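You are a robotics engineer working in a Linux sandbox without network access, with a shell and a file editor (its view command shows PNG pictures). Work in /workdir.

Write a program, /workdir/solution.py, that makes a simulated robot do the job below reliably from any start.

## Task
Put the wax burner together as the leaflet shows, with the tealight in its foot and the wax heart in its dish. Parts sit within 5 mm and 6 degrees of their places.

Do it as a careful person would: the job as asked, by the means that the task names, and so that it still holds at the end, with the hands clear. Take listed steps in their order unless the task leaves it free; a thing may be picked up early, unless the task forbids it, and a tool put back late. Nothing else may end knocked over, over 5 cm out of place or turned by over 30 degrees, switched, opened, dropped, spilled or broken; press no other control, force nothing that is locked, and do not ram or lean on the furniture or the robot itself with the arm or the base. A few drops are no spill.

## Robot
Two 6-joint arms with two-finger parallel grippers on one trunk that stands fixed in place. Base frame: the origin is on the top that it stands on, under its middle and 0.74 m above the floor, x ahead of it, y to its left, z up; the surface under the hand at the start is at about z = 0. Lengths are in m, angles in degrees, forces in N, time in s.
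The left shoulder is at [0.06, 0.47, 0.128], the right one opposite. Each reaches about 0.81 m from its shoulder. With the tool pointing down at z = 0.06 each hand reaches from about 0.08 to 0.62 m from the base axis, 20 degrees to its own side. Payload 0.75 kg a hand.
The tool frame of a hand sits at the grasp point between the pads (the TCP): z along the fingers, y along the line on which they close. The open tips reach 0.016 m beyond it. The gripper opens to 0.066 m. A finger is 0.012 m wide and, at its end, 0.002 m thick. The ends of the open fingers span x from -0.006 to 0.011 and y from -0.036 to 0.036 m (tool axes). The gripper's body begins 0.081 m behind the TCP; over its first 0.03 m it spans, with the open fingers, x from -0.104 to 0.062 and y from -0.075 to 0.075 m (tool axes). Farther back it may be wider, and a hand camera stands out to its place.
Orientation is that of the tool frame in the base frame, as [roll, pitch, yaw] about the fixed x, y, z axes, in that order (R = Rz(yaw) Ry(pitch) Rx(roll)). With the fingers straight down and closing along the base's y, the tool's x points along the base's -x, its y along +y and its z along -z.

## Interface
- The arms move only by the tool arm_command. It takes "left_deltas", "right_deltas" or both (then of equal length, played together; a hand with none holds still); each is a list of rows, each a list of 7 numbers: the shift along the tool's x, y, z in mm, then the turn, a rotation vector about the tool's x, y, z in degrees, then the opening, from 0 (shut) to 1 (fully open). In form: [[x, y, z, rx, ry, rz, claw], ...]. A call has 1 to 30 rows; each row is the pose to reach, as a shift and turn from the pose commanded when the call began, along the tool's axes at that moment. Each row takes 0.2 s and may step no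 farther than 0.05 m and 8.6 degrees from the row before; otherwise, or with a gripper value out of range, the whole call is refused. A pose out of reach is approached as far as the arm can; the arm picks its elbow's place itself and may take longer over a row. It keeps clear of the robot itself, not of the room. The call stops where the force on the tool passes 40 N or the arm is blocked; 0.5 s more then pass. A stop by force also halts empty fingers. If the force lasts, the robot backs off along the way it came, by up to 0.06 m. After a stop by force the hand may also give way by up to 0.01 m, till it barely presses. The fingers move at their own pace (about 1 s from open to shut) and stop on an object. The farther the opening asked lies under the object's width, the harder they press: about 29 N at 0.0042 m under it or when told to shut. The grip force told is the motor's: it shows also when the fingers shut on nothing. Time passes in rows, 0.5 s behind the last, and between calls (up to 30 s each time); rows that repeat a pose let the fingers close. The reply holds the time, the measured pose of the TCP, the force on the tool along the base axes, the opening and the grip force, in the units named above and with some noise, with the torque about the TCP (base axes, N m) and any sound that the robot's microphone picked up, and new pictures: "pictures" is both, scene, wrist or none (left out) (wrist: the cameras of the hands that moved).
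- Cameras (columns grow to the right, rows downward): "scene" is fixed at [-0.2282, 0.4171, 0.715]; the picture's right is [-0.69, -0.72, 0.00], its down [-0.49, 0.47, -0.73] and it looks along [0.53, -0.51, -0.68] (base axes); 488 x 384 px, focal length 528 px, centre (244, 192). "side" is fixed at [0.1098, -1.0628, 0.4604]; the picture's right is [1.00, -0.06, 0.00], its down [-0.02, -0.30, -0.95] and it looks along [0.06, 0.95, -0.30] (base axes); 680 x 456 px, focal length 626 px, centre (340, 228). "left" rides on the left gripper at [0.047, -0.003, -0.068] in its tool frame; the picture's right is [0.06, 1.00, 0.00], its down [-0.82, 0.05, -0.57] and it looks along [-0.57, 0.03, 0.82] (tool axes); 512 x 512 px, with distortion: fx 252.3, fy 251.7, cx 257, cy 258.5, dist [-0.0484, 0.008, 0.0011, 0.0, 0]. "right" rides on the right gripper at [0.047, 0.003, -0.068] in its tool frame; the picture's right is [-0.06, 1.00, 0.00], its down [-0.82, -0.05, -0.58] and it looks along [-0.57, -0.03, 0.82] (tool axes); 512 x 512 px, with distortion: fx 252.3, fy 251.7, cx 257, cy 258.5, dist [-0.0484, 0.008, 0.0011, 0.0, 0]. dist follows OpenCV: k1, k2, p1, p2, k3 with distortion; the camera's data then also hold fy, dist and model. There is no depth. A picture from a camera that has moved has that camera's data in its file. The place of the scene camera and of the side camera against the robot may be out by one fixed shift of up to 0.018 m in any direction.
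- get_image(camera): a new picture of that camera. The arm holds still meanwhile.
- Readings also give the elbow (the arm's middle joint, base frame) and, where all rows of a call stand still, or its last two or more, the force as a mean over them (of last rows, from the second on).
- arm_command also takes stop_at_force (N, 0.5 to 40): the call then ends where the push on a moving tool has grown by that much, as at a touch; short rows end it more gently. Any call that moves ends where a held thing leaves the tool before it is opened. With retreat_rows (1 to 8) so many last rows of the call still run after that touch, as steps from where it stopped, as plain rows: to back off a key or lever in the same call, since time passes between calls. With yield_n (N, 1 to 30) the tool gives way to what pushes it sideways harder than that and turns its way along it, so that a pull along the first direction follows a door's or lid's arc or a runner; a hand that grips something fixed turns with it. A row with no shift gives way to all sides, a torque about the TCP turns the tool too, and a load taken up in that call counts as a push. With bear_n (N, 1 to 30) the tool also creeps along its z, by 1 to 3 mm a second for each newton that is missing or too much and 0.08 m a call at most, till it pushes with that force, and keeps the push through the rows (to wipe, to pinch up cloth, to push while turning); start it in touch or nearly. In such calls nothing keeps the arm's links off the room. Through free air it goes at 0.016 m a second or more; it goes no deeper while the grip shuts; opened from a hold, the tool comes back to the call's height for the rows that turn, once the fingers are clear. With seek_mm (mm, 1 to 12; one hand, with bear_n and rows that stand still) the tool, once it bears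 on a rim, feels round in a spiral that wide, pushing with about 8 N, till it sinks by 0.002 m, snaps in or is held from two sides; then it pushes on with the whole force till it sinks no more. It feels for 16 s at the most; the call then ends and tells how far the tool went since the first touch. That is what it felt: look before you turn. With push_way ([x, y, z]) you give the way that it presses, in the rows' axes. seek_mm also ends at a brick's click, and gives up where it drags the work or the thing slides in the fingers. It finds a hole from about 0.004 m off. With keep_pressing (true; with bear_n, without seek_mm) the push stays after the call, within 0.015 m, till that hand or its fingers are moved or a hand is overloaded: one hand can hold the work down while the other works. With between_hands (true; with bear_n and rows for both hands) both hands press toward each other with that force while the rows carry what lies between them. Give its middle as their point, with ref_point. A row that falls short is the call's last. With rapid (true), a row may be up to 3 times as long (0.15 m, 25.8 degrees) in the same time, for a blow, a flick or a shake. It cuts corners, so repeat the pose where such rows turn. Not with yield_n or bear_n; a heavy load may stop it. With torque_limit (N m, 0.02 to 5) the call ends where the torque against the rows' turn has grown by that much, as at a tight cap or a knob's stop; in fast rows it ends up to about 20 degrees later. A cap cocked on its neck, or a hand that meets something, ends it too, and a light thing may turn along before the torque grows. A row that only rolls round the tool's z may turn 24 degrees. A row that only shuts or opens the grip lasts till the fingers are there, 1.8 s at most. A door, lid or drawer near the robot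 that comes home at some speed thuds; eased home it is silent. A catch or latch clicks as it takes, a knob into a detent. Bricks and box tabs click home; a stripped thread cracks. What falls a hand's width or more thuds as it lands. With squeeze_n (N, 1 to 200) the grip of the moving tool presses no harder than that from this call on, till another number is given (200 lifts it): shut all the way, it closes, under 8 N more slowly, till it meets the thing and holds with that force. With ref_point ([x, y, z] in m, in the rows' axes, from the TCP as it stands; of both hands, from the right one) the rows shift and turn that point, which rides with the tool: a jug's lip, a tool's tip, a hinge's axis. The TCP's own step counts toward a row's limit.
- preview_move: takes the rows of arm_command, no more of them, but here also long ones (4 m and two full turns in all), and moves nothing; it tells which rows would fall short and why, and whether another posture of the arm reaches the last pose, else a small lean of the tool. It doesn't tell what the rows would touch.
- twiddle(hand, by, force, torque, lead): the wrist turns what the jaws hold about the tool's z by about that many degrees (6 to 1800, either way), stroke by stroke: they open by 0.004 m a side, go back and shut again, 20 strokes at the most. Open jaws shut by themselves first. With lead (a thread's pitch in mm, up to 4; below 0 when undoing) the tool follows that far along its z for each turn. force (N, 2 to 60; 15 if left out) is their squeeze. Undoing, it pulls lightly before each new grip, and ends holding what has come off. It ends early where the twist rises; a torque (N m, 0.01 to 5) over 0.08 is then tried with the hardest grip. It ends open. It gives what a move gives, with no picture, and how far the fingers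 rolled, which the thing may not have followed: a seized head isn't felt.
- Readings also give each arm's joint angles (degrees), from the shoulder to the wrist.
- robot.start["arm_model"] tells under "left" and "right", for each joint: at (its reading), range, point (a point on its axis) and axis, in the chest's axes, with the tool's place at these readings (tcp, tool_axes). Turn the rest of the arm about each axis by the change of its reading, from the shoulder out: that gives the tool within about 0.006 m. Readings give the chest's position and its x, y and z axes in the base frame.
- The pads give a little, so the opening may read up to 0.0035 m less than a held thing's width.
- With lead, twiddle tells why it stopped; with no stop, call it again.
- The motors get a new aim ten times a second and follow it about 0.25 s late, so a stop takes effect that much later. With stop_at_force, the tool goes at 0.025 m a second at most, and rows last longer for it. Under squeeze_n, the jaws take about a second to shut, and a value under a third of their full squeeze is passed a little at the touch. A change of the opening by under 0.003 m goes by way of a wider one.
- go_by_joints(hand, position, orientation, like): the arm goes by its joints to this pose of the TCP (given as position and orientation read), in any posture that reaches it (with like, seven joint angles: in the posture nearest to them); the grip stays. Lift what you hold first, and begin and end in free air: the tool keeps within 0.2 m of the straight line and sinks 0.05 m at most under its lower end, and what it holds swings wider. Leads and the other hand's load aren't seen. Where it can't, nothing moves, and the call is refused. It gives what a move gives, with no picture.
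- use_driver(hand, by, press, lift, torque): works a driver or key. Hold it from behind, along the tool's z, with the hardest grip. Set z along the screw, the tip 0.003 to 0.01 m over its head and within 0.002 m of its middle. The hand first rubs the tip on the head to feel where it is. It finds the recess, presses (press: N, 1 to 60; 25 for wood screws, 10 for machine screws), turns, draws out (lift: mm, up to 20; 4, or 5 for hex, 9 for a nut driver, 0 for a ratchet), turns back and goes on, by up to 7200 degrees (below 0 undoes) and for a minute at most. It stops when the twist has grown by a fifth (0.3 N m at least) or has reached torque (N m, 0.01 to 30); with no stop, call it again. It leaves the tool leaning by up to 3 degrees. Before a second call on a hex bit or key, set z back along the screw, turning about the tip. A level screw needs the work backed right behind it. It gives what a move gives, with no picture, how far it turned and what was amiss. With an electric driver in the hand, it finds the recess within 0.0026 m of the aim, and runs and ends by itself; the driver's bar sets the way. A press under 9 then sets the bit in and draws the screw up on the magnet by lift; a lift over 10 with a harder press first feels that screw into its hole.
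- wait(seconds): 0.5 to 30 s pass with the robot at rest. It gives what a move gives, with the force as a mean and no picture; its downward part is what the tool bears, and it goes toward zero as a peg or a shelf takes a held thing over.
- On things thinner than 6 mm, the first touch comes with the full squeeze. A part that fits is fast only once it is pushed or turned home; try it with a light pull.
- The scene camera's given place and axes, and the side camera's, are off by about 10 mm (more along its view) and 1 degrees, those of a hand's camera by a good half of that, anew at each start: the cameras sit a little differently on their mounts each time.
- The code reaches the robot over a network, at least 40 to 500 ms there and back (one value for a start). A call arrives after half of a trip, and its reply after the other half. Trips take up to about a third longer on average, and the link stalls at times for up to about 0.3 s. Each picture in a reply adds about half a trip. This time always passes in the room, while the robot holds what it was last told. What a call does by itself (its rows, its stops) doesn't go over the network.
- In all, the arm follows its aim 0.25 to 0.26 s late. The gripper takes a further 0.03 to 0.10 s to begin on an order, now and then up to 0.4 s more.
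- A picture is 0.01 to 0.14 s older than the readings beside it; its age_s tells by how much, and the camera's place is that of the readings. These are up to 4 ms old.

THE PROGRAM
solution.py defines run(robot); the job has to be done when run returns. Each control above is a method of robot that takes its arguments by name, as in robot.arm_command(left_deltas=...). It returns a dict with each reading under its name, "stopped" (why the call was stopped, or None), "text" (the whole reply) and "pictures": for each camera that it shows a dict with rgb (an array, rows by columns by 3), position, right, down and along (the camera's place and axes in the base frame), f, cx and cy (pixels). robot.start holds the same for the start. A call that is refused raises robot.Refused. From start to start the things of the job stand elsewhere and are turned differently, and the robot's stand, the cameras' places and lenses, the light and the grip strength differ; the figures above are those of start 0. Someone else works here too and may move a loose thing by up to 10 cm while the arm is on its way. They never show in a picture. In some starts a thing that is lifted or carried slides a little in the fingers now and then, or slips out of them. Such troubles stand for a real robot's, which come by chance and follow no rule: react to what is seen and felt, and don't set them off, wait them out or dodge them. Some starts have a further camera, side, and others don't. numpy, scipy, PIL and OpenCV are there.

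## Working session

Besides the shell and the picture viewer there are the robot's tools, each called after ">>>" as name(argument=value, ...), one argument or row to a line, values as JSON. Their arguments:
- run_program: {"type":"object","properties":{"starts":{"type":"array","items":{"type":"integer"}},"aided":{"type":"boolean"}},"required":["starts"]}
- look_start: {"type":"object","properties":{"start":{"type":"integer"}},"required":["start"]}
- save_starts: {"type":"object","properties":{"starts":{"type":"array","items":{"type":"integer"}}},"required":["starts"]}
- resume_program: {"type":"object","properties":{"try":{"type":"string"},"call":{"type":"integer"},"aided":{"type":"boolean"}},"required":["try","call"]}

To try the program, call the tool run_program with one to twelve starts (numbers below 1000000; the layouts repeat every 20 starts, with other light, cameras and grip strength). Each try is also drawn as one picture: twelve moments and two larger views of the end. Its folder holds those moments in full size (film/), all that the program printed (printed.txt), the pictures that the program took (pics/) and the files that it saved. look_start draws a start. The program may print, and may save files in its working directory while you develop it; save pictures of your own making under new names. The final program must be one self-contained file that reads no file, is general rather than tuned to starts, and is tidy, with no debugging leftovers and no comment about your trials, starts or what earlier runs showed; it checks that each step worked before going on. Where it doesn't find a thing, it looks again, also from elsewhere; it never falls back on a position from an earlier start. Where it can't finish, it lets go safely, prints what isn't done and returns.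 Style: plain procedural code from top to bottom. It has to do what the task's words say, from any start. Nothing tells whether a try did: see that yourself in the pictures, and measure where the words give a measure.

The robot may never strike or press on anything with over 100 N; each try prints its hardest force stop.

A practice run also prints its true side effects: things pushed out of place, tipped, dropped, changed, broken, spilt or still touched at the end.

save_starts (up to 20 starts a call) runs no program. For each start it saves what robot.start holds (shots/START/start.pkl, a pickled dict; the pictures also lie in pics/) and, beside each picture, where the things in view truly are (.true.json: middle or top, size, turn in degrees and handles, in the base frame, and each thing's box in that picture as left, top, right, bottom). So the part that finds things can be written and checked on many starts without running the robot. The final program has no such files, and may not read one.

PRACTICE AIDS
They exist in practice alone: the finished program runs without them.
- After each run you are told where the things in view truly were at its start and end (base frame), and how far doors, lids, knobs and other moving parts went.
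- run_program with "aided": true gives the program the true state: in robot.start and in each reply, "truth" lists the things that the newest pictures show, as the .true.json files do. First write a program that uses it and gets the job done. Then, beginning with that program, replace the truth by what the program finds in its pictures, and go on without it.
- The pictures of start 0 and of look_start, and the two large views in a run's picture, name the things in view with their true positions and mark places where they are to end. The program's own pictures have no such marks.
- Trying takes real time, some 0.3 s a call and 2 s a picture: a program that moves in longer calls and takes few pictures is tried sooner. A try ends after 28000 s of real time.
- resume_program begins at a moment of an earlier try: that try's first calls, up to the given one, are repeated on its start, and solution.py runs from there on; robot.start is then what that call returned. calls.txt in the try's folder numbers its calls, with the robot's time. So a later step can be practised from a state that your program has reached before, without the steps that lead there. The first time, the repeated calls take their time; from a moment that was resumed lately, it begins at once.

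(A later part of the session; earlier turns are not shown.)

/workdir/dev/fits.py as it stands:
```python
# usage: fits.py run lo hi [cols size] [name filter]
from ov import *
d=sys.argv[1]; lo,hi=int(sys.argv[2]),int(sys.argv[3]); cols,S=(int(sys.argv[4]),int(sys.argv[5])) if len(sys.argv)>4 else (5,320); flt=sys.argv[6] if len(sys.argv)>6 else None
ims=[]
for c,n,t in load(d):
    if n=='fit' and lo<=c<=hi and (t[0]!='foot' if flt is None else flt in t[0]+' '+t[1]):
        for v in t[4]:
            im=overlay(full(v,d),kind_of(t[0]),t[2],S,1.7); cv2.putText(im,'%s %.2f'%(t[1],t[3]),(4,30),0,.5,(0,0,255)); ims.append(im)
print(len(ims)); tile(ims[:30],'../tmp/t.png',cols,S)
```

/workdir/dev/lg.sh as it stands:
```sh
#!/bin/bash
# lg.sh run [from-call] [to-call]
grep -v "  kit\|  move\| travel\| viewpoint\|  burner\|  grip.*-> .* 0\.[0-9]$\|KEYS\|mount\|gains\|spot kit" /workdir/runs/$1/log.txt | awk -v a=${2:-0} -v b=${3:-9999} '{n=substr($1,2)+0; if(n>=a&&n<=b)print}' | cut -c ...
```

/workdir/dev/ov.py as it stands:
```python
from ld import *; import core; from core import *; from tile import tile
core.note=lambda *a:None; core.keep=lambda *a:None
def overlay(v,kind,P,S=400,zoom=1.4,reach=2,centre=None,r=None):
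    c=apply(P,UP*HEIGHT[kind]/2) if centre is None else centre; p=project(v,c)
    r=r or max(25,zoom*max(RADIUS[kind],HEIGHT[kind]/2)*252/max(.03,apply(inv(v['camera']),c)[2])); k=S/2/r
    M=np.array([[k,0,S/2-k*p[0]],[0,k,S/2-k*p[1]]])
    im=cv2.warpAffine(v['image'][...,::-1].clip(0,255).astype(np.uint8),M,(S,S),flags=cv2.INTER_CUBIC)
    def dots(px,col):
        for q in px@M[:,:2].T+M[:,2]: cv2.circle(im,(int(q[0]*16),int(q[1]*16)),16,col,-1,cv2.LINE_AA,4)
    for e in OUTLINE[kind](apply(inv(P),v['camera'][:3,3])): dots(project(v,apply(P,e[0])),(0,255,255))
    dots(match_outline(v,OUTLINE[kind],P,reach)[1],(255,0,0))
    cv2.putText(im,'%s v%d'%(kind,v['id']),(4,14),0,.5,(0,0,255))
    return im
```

```bash
cd /workdir && W=140 dev/lg.sh 013_start7 28 | grep -v "approach\|SEATED\|spotted" 
```

```text
[29] CHECKPOINT tealight 84.6
[33] INSPECT tealight (-129.8 101.9 10.1 | -2.7 -30.3 -1.9) 0.8
[33] PLAN tealight right 3.55 grip (5.7 0.0 22.1 | -180.0 -15.0 180.0) take (-136.2 104.2 31.9 | 173.8 15.6 168.2) put (2.9 5.0 46.1 | 166.9
[47]   grip right 0.0 -> 36.9 17.1
[51]    TRUE white tealight [ 1  0 58] yaw -77.0 tilt 3
[52]   WATCH tealight [ 0.1   0.01 26.34] 4.68 -0.0 score 0.65 slid (-0.5 0.3 -1.4 | 0.6 4.8 0.0) w 36.8
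[55]    TRUE white tealight [ 0  1 34] yaw -76.0 tilt 6
[56]   WATCH tealight [0.14 0.48 2.19] 5.13 -0.0 score 0.77 slid (0.4 0.7 0.4 | 3.1 -4.0 0.0) w 36.8
[56]   PECK tealight 0 True felt [-0.21 -0.26  1.75]
[63]    TRUE white tealight [ 1  0 32] yaw -76.0 tilt 0
[65] INSPECT tealight (0.9 -0.3 23.3 | -1.4 -1.0 59.6) 0.89
[65] CHECKPOINT leg 1 183.8
[70] INSPECT leg 1 (-70.0 129.9 10.4 | -0.0 0.2 0.0) 0.68
[70] PLAN leg 1 right 0.05 grip (1.0 0.0 69.4 | -180.0 10.0 180.0) take (-69.5 131.0 79.7 | -170.4 2.4 104.8) put (-22.5 -38.5 86.4 | -171.3
[79]   grip right 0.0 -> 8.8 21.3
[84]    TRUE brass leg [-23 -39  98] yaw -105.0 tilt 1
[85]   WATCH leg 1 [-0.28  0.39 33.54] 0.36 0.0 score 0.71 slid (0.1 -0.4 -0.3 | -0.5 -0.0 -0.0) w 8.8
[88]    TRUE brass leg [-23 -39  67] yaw -105.0 tilt 1
[89]   WATCH leg 1 [0.89 2.02 4.18] 2.24 -0.0 score 0.56 slid (0.4 1.3 1.2 | 1.7 -0.6 0.0) w 8.8
[89]   PECK leg 1 0 True felt [0.52 0.68 2.95]
[96]    TRUE brass leg [-23 -40  65] yaw -105.0 tilt 0
[98] INSPECT leg 1 (-23.0 -39.6 17.4 | -0.1 0.2 60.0) 0.72
[98] CHECKPOINT leg 2 270.6
[103] INSPECT leg 2 (-70.1 185.2 10.9 | 0.1 0.1 -0.0) 0.69
[103] PLAN leg 2 right 0.53 grip (-0.9 0.0 69.4 | -180.0 20.0 180.0) take (-70.3 184.2 80.2 | -160.5 5.0 104.2) put (45.8 -0.3 86.4 | -160.6
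[112]   grip right 0.0 -> 9.0 18.7
[116]    TRUE brass leg [45 -2 94] yaw -89.0 tilt 1
[117]   WATCH leg 2 [-0.25 -1.04 29.69] 0.76 0.0 score 0.86 slid (0.1 0.6 -0.3 | 1.0 -0.2 0.0) w 9.0
[120]    TRUE brass leg [46  0 69] yaw -90.0 tilt 0
[121]   WATCH leg 2 [0.15 1.51 4.25] 0.84 0.0 score 0.69 slid (-0.1 0.9 -0.0 | 0.7 -0.1 0.0) w 9.0
[121]   PECK leg 2 0 True felt [0.23 0.61 4.28]
[127]    TRUE brass leg [46  0 65] yaw -90.0 tilt 0
[129] INSPECT leg 2 (46.0 0.2 17.1 | 0.0 0.1 74.9) 0.69
[129] CHECKPOINT leg 3 354.9
[134] INSPECT leg 3 (-69.9 240.1 11.4 | 0.1 0.1 -0.0) 0.67
[134] PLAN leg 3 left 0.03 grip (1.0 0.0 69.4 | -180.0 10.0 180.0) take (-69.3 239.1 80.8 | 171.4 4.9 -119.6) put (-22.7 38.9 86.4 | 170.3 2
[142]   grip left 0.0 -> 9.0 18.8
[147]    TRUE brass leg [-22  39  96] yaw -105.0 tilt 0
[148]   WATCH leg 3 [ 0.92 -1.06 31.86] 0.24 -0.0 score 0.74 slid (0.0 0.1 -0.4 | 0.4 -0.1 0.0) w 9.0
[151]    TRUE brass leg [-23  41  65] yaw -106.0 tilt 0
[152]   WATCH leg 3 [-0.14 -0.04  1.06] 0.89 0.0 score 0.53 slid (0.2 -0.7 0.4 | -0.8 -0.2 -0.0) w 9.0
[152]   PECK leg 3 0 True felt [-0.32  0.61  0.71]
[158]    TRUE brass leg [-23  40  65] yaw -106.0 tilt 0
[160] INSPECT leg 3 (-23.1 40.0 17.0 | -0.3 0.0 -75.2) 0.71
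[160] CHECKPOINT ring 438.6
[166] INSPECT ring (50.1 185.0 22.7 | 0.5 -0.0 30.2) 0.87
[166] PLAN ring left 0.68 grip (45.0 0.9 14.4 | 160.0 0.0 -90.0) take (88.5 208.3 37.3 | 163.0 9.9 -118.6) put (44.9 0.8 117.4 | 160.0 -0.0 
[174]   grip left 0.0 -> 20.5 17.8
[180]    TRUE wooden ring [  0   1 138] yaw -90.0 tilt 1
[181]   WATCH ring [-0.23  1.05 31.33] 0.64 -0.14 score 0.54 slid (-0.3 0.2 -0.1 | -0.5 0.3 0.0) w 21.0
[184]    TRUE wooden ring [  0   0 107] yaw -90.0 tilt 0
[185]   WATCH ring [-0.13 -0.45  0.61] 0.22 -0.03 score 0.63 slid (-0.1 -0.4 0.2 | 0.1 0.2 0.3) w 20.4
[185]   PECK ring 0 True felt [ 0.   -0.02  0.36]
[194] INSPECT ring (0.2 0.1 101.6 | 0.1 0.9 0.1) 0.71
[194] CHECKPOINT dish 527.0
[199] INSPECT dish (20.3 -230.3 9.5 | -0.0 0.1 -0.0) 0.86
[199] PLAN dish right 0.07 grip (3.0 -40.3 31.9 | -174.0 0.0 180.0) take (43.2 -263.7 41.4 | -174.8 -3.1 150.1) put (36.6 -17.8 133.0 | -177
[207]   grip right 0.0 -> 2.4 20.5
[212]    TRUE green wax dish [  0  -2 142] yaw -45.0 tilt 1
[213]   WATCH dish [-0.71 -1.84 27.44] 1.2 0.0 score 0.77 slid (-0.9 -1.0 1.1 | -0.1 1.2 0.0) w 2.4
[216]    TRUE green wax dish [  0   0 117] yaw -45.0 tilt 0
[217]   WATCH dish [ 0.07 -0.41  1.43] 0.22 0.0 score 0.77 slid (-0.0 -0.0 -0.4 | -0.2 0.1 0.0) w 2.4
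[217]   PECK dish 0 True felt [ 0.1  -0.39  1.8 ]
[223]    TRUE green wax dish [  0   0 116] yaw -45.0 tilt 0
[225] INSPECT dish (0.5 -0.4 102.4 | 0.2 0.2 60.4) 0.96
[225] CHECKPOINT heart 604.1
[230] INSPECT heart (-89.3 -292.4 8.4 | 1.6 3.1 -2.2) 0.8
[230] PLAN heart right 2.3 grip (4.0 -1.8 20.0 | -180.0 0.0 132.0) take (-84.3 -294.9 28.1 | -178.4 -3.1 134.2) put (4.4 -1.9 127.0 | -180.0
[238]   grip right 0.0 -> 30.7 18.3
[243]    TRUE large pink wax heart [ -1  -1 156] yaw -90.0 tilt 3
[244]   WATCH heart [-0.29 -1.46 41.87] 1.7 1.17 score 0.61 slid (0.1 -1.0 0.5 | -1.1 -1.3 1.3) w 30.7
[247]    TRUE large pink wax heart [ -1   0 116] yaw -91.0 tilt 2
[248]   WATCH heart [ 1.67  2.23 -0.57] 8.33 0.06 score 0.32 slid (2.3 1.8 -2.1 | 4.0 -7.3 0.5) w 30.7
[248]   PECK heart 0 True felt [-0.66  0.45  1.51]
[250]    TRUE large pink wax heart [ -1   0 144] yaw -91.0 tilt 1
[251]   WATCH heart [-1.36 -0.03 30.24] 1.7 -1.51 score 0.53 slid (-0.4 0.0 0.7 | -0.8 1.3 -1.4) w 30.6
[254]    TRUE wooden ring [  0   1 107] yaw -90.0 tilt 0
[254]    TRUE green wax dish [  1   0 116] yaw -45.0 tilt 0
[254]    TRUE large pink wax heart [  0   0 116] yaw -90.0 tilt 3
[255]   WATCH heart [ 2.65  1.79 -1.66] 10.11 0.81 score 0.29 slid (3.2 2.0 -3.2 | 3.9 -9.2 1.2) w 30.6
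[255]   PECK heart 1 True felt [-0.59 -0.2   1.55]
[257]    TRUE large pink wax heart [ -1   0 143] yaw -90.0 tilt 3
[258]   WATCH heart [-1.02  0.44 29.14] 1.15 -0.06 score 0.55 slid (-0.2 0.0 0.0 | -0.3 1.0 -0.0) w 30.6
[261]    TRUE large pink wax heart [ -1  -1 117] yaw -90.0 tilt 4
[262]   WATCH heart [ 2.55  1.53 -0.66] 12.59 1.29 score 0.3 slid (3.8 2.5 -3.5 | 6.5 -10.6 1.9) w 30.6
[262]   PECK heart 2 True felt [-1.21 -1.    2.82]
[264]    TRUE large pink wax heart [  0  -1 144] yaw -90.0 tilt 4
[265]   WATCH heart [-0.48 -0.67 29.84] 1.15 1.15 score 0.53 slid (-0.0 -0.1 -0.2 | 0.9 -0.1 1.1) w 30.6
[268]    TRUE large pink wax heart [ -3  -3 117] yaw -91.0 tilt 3
[269]   WATCH heart [-3.02 -3.6   2.58] 3.06 -1.49 score 0.44 slid (0.5 -0.1 -0.5 | -1.2 -2.8 -1.1) w 30.6
[269]   PECK heart 3 True felt [-3.55 -3.48  3.09]
[271]    TRUE large pink wax heart [ -4  -5 144] yaw -91.0 tilt 3
[272]   WATCH heart [-4.14 -4.65 30.04] 0.3 -0.87 score 0.52 slid (0.2 0.1 0.0 | -0.1 -0.4 -0.4) w 30.6
[275]    TRUE large pink wax heart [ -1   1 116] yaw -90.0 tilt 3
[276]   WATCH heart [ 2.34  3.6  -2.59] 7.93 0.48 score 0.31 slid (3.5 3.1 -4.7 | 4.6 -6.2 0.8) w 30.6
[276]   PECK heart 4 True felt [-1.15  0.48  2.1 ]
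[278]    TRUE large pink wax heart [  0   2 144] yaw -90.0 tilt 3
[279]   WATCH heart [-1.08  1.41 29.75] 3.22 0.67 score 0.48 slid (-0.5 -0.0 -0.3 | 0.1 3.3 0.8) w 30.6
[282]    TRUE large pink wax heart [ -3  -2 119] yaw -91.0 tilt 6
[283]   WATCH heart [-0.96  1.19  0.33] 2.15 -4.11 score 0.38 slid (2.3 3.6 -3.6 | -2.1 1.0 -4.2) w 30.6
[283]   PECK heart 5 True felt [-3.24 -2.36  3.96]
[285]    TRUE large pink wax heart [ -3  -1 144] yaw -91.0 tilt 6
[286]   WATCH heart [-2.62 -1.44 29.44] 1.46 -0.66 score 0.48 slid (0.4 0.1 -0.2 | -0.1 -1.2 -0.5) w 30.6
[289]    TRUE large pink wax heart [ -3  -4 118] yaw -91.0 tilt 5
[290]   WATCH heart [-1.35  0.68 -0.77] 3.19 -4.74 score 0.31 slid (1.9 4.2 -4.2 | -1.4 2.8 -4.6) w 30.4
[290]   PECK heart 6 True felt [-3.29 -3.57  3.39]
[292]    TRUE large pink wax heart [ -3  -4 146] yaw -91.0 tilt 5
[293]   WATCH heart [-3.27 -3.81 31.32] 0.71 -0.87 score 0.49 slid (0.3 0.3 -0.3 | -0.3 -0.6 -0.6) w 30.4
[296]    TRUE large pink wax heart [ -1  -3 118] yaw -90.0 tilt 4
[297]   WATCH heart [ 0.37  0.89 -1.22] 2.44 -1.42 score 0.31 slid (1.7 3.6 -3.5 | 0.5 2.4 -1.7) w 30.4
[297]   PECK heart 7 True felt [-1.36 -2.76  2.3 ]
[303]    TRUE large pink wax heart [ -1  -3 115] yaw -90.0 tilt 0
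[305] INSPECT heart (-1.6 -3.4 107.0 | -1.5 1.9 0.0) 0.64
[305] PLAN heart right 4.61 grip (4.0 -1.8 20.0 | -180.0 0.0 132.0) take (3.0 -4.7 126.9 | 178.5 -1.9 132.0) put (4.6 -1.6 127.1 | -180.0 0.
[312]    TRUE brass leg [-23 -41  65] yaw -105.0 tilt 1
[312]    TRUE brass leg [47 -1 65] yaw -91.0 tilt 2
[312]    TRUE brass leg [-22  39  65] yaw -106.0 tilt 1
[312]    TRUE wooden ring [  1  -2 108] yaw -91.0 tilt 3
[312]    TRUE green wax dish [  2  -3 117] yaw -46.0 tilt 3
[312]    TRUE large pink wax heart [  0  -6 116] yaw -91.0 tilt 3
[314]    TRUE brass leg [-22 -42  65] yaw -105.0 tilt 3
[314]    TRUE brass leg [47 -2 65] yaw -91.0 tilt 4
[314]    TRUE brass leg [-22  38  65] yaw -106.0 tilt 3
[314]    TRUE wooden ring [  2  -4 108] yaw -91.0 tilt 3
[314]    TRUE green wax dish [  3  -5 117] yaw -46.0 tilt 3
[314]    TRUE large pink wax heart [  2  -8 116] yaw -91.0 tilt 3
[316]    TRUE brass leg [-22 -42  65] yaw -105.0 tilt 4
[316]    TRUE brass leg [48 -2 65] yaw -91.0 tilt 4
[316]    TRUE brass leg [-21  38  65] yaw -105.0 tilt 3
[316]    TRUE wooden ring [  3  -5 108] yaw -91.0 tilt 5
[316]    TRUE green wax dish [  4  -6 118] yaw -46.0 tilt 5
[316]    TRUE large pink wax heart [  3  -9 116] yaw -91.0 tilt 5
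[318]    TRUE brass leg [-21 -42  65] yaw -106.0 tilt 4
[318]    TRUE brass leg [48 -2 65] yaw -91.0 tilt 5
[318]    TRUE brass leg [-21  38  65] yaw -105.0 tilt 4
[318]    TRUE wooden ring [  5  -5 109] yaw -91.0 tilt 6
[318]    TRUE green wax dish [  6  -6 118] yaw -46.0 tilt 6
[318]    TRUE large pink wax heart [  5 -10 116] yaw -91.0 tilt 6
[319]   grip right 0.0 -> 30.4 17.6
[323]    TRUE brass leg [-21 -41  65] yaw -105.0 tilt 3
[323]    TRUE wooden ring [  4  -3 107] yaw -91.0 tilt 1
[323]    TRUE green wax dish [  4  -4 116] yaw -46.0 tilt 1
[323]    TRUE large pink wax heart [ -1  -3 155] yaw -90.0 tilt 2
[324]   WATCH heart [-0.36 -1.42 39.07] 1.91 -1.34 score 0.42 slid (-1.4 -1.1 -0.7 | 2.0 0.4 -1.3) w 30.4
[327]    TRUE large pink wax heart [  0   0 119] yaw -89.0 tilt 2
[328]   WATCH heart [1.44 2.21 0.25] 1.63 -2.68 score 0.34 slid (1.1 1.7 -2.1 | -1.7 0.3 -2.6) w 30.4
[328]   PECK heart 0 True felt [0.3  0.51 2.36]
[330]    TRUE large pink wax heart [  0  -1 145] yaw -89.0 tilt 2
[331]   WATCH heart [-1.06  0.39 29.57] 2.61 -5.31 score 0.51 slid (-1.0 0.1 0.7 | -1.9 1.6 -5.1) w 30.4
[334]    TRUE large pink wax heart [  0  -1 119] yaw -84.0 tilt 4
[335]   WATCH heart [0.58 0.76 2.23] 3.61 -0.59 score 0.31 slid (0.7 1.1 -1.3 | -3.3 1.8 -0.4) w 30.4
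[335]   PECK heart 1 True felt [-0.14 -0.29  3.52]
[341]    TRUE wooden ring [  4  -3 107] yaw -90.0 tilt 1
[341]    TRUE large pink wax heart [  0  -1 115] yaw -85.0 tilt 1
[343] INSPECT heart (0.4 -1.8 107.5 | 0.2 0.3 6.1) 0.61
[343] PLAN heart right 4.2 grip (4.0 -1.8 20.0 | -180.0 0.0 132.0) take (4.7 -3.2 127.5 | -179.8 -0.3 125.9) put (4.6 -1.6 127.1 | -180.0 0.
[350]    TRUE brass leg [-21  39  65] yaw -105.0 tilt 3
[350]    TRUE wooden ring [  3  -3 107] yaw -90.0 tilt 0
[350]    TRUE green wax dish [  4  -4 116] yaw -46.0 tilt 0
[351]   grip right 0.0 -> 30.6 18.1
[355]    TRUE wooden ring [  3  -3 107] yaw -90.0 tilt 1
[355]    TRUE large pink wax heart [  2   0 156] yaw -90.0 tilt 0
[356]   WATCH heart [ 1.14  0.44 40.65] 3.32 -0.39 score 0.46 slid (0.5 0.9 -0.3 | -0.6 3.2 -0.4) w 30.6
[359]    TRUE large pink wax heart [  0   0 119] yaw -89.0 tilt 3
[360]   WATCH heart [1.71 2.59 1.22] 1.28 -2.91 score 0.36 slid (1.5 2.4 -2.3 | -1.2 0.7 -2.9) w 30.6
[360]   PECK heart 0 True felt [0.19 0.17 3.49]
[362]    TRUE large pink wax heart [  0   0 146] yaw -89.0 tilt 3
[363]   WATCH heart [-0.24  0.48 29.97] 2.13 1.08 score 0.42 slid (-0.1 0.2 -0.0 | 1.4 1.4 1.1) w 30.6
[366]    TRUE large pink wax heart [  0  -2 119] yaw -91.0 tilt 5
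[367]   WATCH heart [0.99 1.33 1.4 ] 2.86 -4.49 score 0.38 slid (1.5 2.4 -2.2 | -2.6 1.4 -4.3) w 30.6
[367]   PECK heart 1 True felt [-0.48 -1.07  3.57]
[369]    TRUE large pink wax heart [ -1  -2 145] yaw -91.0 tilt 4
[370]   WATCH heart [-1.46 -1.08 29.51] 2.0 -0.59 score 0.39 slid (-0.3 0.4 -0.1 | 0.2 1.7 -0.4) w 30.6
[373]    TRUE large pink wax heart [ -2  -3 120] yaw -90.0 tilt 6
[374]   WATCH heart [-1.04 -1.33  2.59] 1.86 -2.48 score 0.3 slid (1.5 1.2 -1.4 | -1.5 -1.5 -2.6) w 30.6
[374]   PECK heart 2 True felt [-2.5  -2.57  4.  ]
[380]    TRUE large pink wax heart [ -2  -4 115] yaw -91.0 tilt 1
[382] INSPECT heart (-2.5 -3.8 107.6 | 2.2 2.6 -0.5) 0.63
[382] PLAN heart right 4.66 grip (-0.0 6.2 20.0 | 180.0 -0.0 48.0) take (-1.5 1.6 127.9 | -177.8 -2.6 48.5) put (0.4 6.4 127.1 | -180.0 0.0 
[389]    TRUE brass leg [46  0 65] yaw -90.0 tilt 1
[389]    TRUE brass leg [-23  40  65] yaw -105.0 tilt 0
[389]    TRUE green wax dish [  1  -1 116] yaw -45.0 tilt 0
[389]    TRUE large pink wax heart [ -5  -1 115] yaw -91.0 tilt 0
[391]    TRUE brass leg [-23 -39  65] yaw -105.0 tilt 0
[391]    TRUE brass leg [-23  41  65] yaw -105.0 tilt 1
[391]    TRUE wooden ring [  1   1 107] yaw -90.0 tilt 0
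[391]    TRUE green wax dish [  1   0 116] yaw -46.0 tilt 0
[391]    TRUE large pink wax heart [ -5   0 115] yaw -91.0 tilt 0
[392]   grip right 0.0 -> 30.3 17.8
[396]    TRUE large pink wax heart [  1  -1 157] yaw -89.0 tilt 3
[397]   WATCH heart [-0.73 -1.7  39.89] 2.98 2.37 score 0.69 slid (-1.0 -0.1 -1.1 | -0.7 -2.7 2.1) w 30.3
[400]    TRUE large pink wax heart [  2   0 120] yaw -91.0 tilt 1
[401]   WATCH heart [0.74 1.34 2.12] 2.62 -3.54 score 0.44 slid (0.7 1.3 -0.5 | -0.5 -2.4 -3.6) w 30.2
[401]   PECK heart 0 True felt [ 0.01 -0.    2.66]
[403]    TRUE large pink wax heart [  3   1 147] yaw -92.0 tilt 1
[404]   WATCH heart [ 0.63  1.2  30.3 ] 0.39 -1.06 score 0.6 slid (-0.0 0.6 -0.2 | 0.2 0.4 -1.1) w 30.2
[407]    TRUE large pink wax heart [  3   0 121] yaw -91.0 tilt 2
[408]    TRUE large pink wax heart [  3   0 120] yaw -91.0 tilt 2
[408]   WATCH heart [1.7  0.97 3.5 ] 3.58 -2.63 score 0.47 slid (1.1 0.7 0.1 | 1.6 -3.1 -2.4) w 30.2
[408]   PECK heart 1 True felt [0.63 0.25 3.38]
[410]    TRUE large pink wax heart [  3  -1 147] yaw -91.0 tilt 2
[411]   WATCH heart [ 0.43 -0.54 29.72] 0.1 -1.12 score 0.56 slid (0.1 0.2 -0.0 | -0.1 0.2 -1.0) w 30.2
[414]    TRUE large pink wax heart [  1  -2 121] yaw -90.0 tilt 1
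[415]   WATCH heart [-0.4  -0.43  3.58] 3.64 -3.01 score 0.47 slid (0.7 0.7 -0.2 | 1.3 -3.2 -2.8) w 30.2
[415]   PECK heart 2 True felt [-1.11 -1.16  3.76]
[417]    TRUE large pink wax heart [  2  -1 147] yaw -89.0 tilt 2
[418]   WATCH heart [-0.99 -1.06 30.16] 0.61 1.4 score 0.57 slid (-0.1 -0.2 -0.1 | 0.1 -0.4 1.5) w 30.2
[421]    TRUE large pink wax heart [  1  -2 122] yaw -91.0 tilt 2
[422]   WATCH heart [-0.85 -0.29  3.88] 3.75 -5.16 score 0.43 slid (0.7 1.5 -0.7 | 2.2 -3.1 -5.1) w 30.2
[422]   PECK heart 3 True felt [-1.57 -1.82  4.55]
[424]    TRUE large pink wax heart [  1  -2 147] yaw -91.0 tilt 2
[425]    TRUE large pink wax heart [  1  -2 148] yaw -91.0 tilt 2
[425]   WATCH heart [-1.97 -1.38 30.32] 0.14 -1.25 score 0.58 slid (-0.1 0.4 -0.3 | 0.1 -0.2 -1.1) w 30.2
[428]    TRUE large pink wax heart [  3   0 120] yaw -90.0 tilt 2
[429]   WATCH heart [1.07 0.95 2.88] 4.43 -3.44 score 0.43 slid (1.1 0.9 -0.1 | 1.8 -3.8 -3.3) w 30.2
[429]   PECK heart 4 True felt [-0.06  0.03  2.96]
[431]    TRUE large pink wax heart [  3  -1 147] yaw -90.0 tilt 2
[432]   WATCH heart [-0.07 -0.68 29.87] 0.12 0.09 score 0.58 slid (0.2 -0.2 0.3 | -0.1 0.1 0.0) w 30.2
[435]    TRUE large pink wax heart [  2  -1 120] yaw -90.0 tilt 1
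[436]   WATCH heart [0.65 0.6  2.78] 5.05 -4.15 score 0.45 slid (1.0 1.2 -0.4 | 2.2 -4.2 -4.0) w 30.2
[436]   PECK heart 5 True felt [-0.32 -0.62  3.22]
[438]    TRUE large pink wax heart [  3   1 147] yaw -90.0 tilt 1
[439]    TRUE large pink wax heart [  3   0 147] yaw -90.0 tilt 1
[439]   WATCH heart [-0.02  0.85 29.67] 0.24 -0.74 score 0.55 slid (0.0 0.2 -0.1 | -0.3 -0.2 -0.6) w 30.2
[442]    TRUE large pink wax heart [  2  -2 120] yaw -89.0 tilt 1
[443]   WATCH heart [-0.03 -0.65  3.09] 4.62 -3.95 score 0.45 slid (1.0 1.0 -0.1 | 2.2 -3.6 -3.8) w 30.2
[443]   PECK heart 6 True felt [-1.03 -1.63  3.23]
[445]    TRUE large pink wax heart [  2  -2 148] yaw -89.0 tilt 1
[446]   WATCH heart [-1.23 -1.45 31.12] 0.92 0.43 score 0.55 slid (-0.2 -0.0 -0.2 | 0.4 -0.3 0.7) w 30.2
[449]    TRUE large pink wax heart [  1  -2 120] yaw -90.0 tilt 2
[450]   WATCH heart [-1.13 -1.41  2.17] 2.08 -2.92 score 0.43 slid (0.7 1.0 -0.5 | -0.5 -1.9 -2.9) w 30.2
[450]   PECK heart 7 True felt [-1.86 -2.43  2.63]
[456]    TRUE large pink wax heart [  1  -2 115] yaw -88.0 tilt 0
[458] INSPECT heart (0.8 -2.5 107.4 | 1.1 -1.8 2.0) 0.65
[459] END ['tealight', 'leg 1', 'leg 2', 'leg 3', 'ring', 'dish', 'heart'] 1016.4
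```

```bash
cd /workdir/dev && export OMP_NUM_THREADS=1 && python3 fits.py 013_start7 324 344 5 320; cd ..; W=140 dev/lg.sh 013_start12 150 | grep -v "approach\|SEATED\|spotted\|PLAN"
```

```text
10
[154]    TRUE brass leg [-23  40  65] yaw -104.0 tilt 0
[156] INSPECT leg 3 (-23.1 40.0 17.5 | -0.1 0.0 -75.2) 0.74
[156] CHECKPOINT ring 411.0
[160] INSPECT ring (50.1 185.0 22.6 | 0.5 0.1 30.2) 0.87
[168]   grip left 0.0 -> 20.9 18.8
[173]    TRUE wooden ring [  0   0 135] yaw -90.0 tilt 0
[174]   WATCH ring [-0.42  0.01 29.08] 1.08 -0.24 score 0.53 slid (-0.4 -0.5 0.1 | -0.7 0.5 -0.4) w 20.9
[177]    TRUE wooden ring [  0   0 107] yaw -90.0 tilt 0
[178]   WATCH ring [-0.48 -0.54  0.48] 1.46 0.03 score 0.56 slid (0.0 -0.2 0.8 | -0.6 1.2 -0.0) w 20.9
[178]   PECK ring 0 True felt [-0.49 -0.31 -0.32]
[187] INSPECT ring (0.1 0.4 101.9 | -0.1 0.6 0.1) 0.82
[187] CHECKPOINT dish 489.6
[192] INSPECT dish (80.1 -177.1 9.4 | -0.1 0.1 -0.0) 0.88
[200]   grip right 0.0 -> 4.1 20.3
[205]    TRUE green wax dish [ -2  -1 145] yaw 41.0 tilt 2
[206]   WATCH dish [-0.8  -1.63 28.72] 3.23 0.0 score 0.6 slid (0.7 -1.5 0.1 | -0.3 -3.2 0.0) w 4.1
[209]    TRUE green wax dish [  0   1 117] yaw 41.0 tilt 1
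[210]   WATCH dish [1.59 0.66 0.74] 0.81 0.0 score 0.6 slid (1.4 -0.2 -0.4 | -0.3 -0.8 -0.0) w 4.1
[210]   PECK dish 0 True felt [0.23 0.88 1.12]
[212]    TRUE green wax dish [  0   1 135] yaw 41.0 tilt 1
[213]   WATCH dish [ 0.14  1.18 19.97] 1.41 0.0 score 0.57 slid (0.0 0.1 1.2 | 0.3 1.3 0.0) w 4.1
[216]    TRUE green wax dish [ -1   1 117] yaw 41.0 tilt 1
[217]   WATCH dish [0.88 0.29 0.95] 2.51 -0.0 score 0.61 slid (1.5 -0.7 -1.8 | -1.2 -2.3 -0.0) w 4.1
[217]   PECK dish 1 True felt [-0.58  0.95  2.77]
[223]    TRUE green wax dish [ -1   1 116] yaw 41.0 tilt 0
[225] INSPECT dish (-0.7 0.9 102.7 | -0.2 0.2 75.0) 0.95
[225] CHECKPOINT heart 572.5
[230] INSPECT heart (-76.2 -135.9 9.4 | 3.2 -1.1 -134.6) 0.9
[238]   grip right 0.0 -> 30.5 17.8
[243]    TRUE large pink wax heart [  0   1 157] yaw -90.0 tilt 3
[244]   WATCH heart [ 0.01  0.03 42.03] 2.31 1.49 score 0.63 slid (-0.6 0.3 -0.7 | 2.3 -0.8 1.7) w 30.5
[247]    TRUE large pink wax heart [  1   2 117] yaw -91.0 tilt 2
[248]   WATCH heart [1.65 1.34 2.43] 4.46 0.11 score 0.47 slid (0.9 0.5 0.0 | -0.1 -4.2 -0.2) w 30.5
[248]   PECK heart 0 True felt [0.74 0.82 2.39]
[250]    TRUE large pink wax heart [  1   2 148] yaw -91.0 tilt 2
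[251]   WATCH heart [ 0.83  1.47 33.14] 1.13 -0.86 score 0.66 slid (0.1 0.2 0.1 | 0.7 0.4 -0.7) w 30.5
[254]    TRUE large pink wax heart [  0   0 115] yaw -90.0 tilt 3
[255]   WATCH heart [ 0.58 -0.3   0.58] 4.0 1.58 score 0.47 slid (0.6 0.1 0.1 | -1.1 -3.6 1.2) w 30.5
[255]   PECK heart 1 True felt [ 0.01 -0.44  0.47]
[261]    TRUE large pink wax heart [  0   0 115] yaw -91.0 tilt 0
[263] INSPECT heart (0.1 0.4 107.2 | 0.9 2.3 0.3) 0.63
[264] END ['tealight', 'leg 1', 'leg 2', 'leg 3', 'ring', 'dish', 'heart'] 666.5
```

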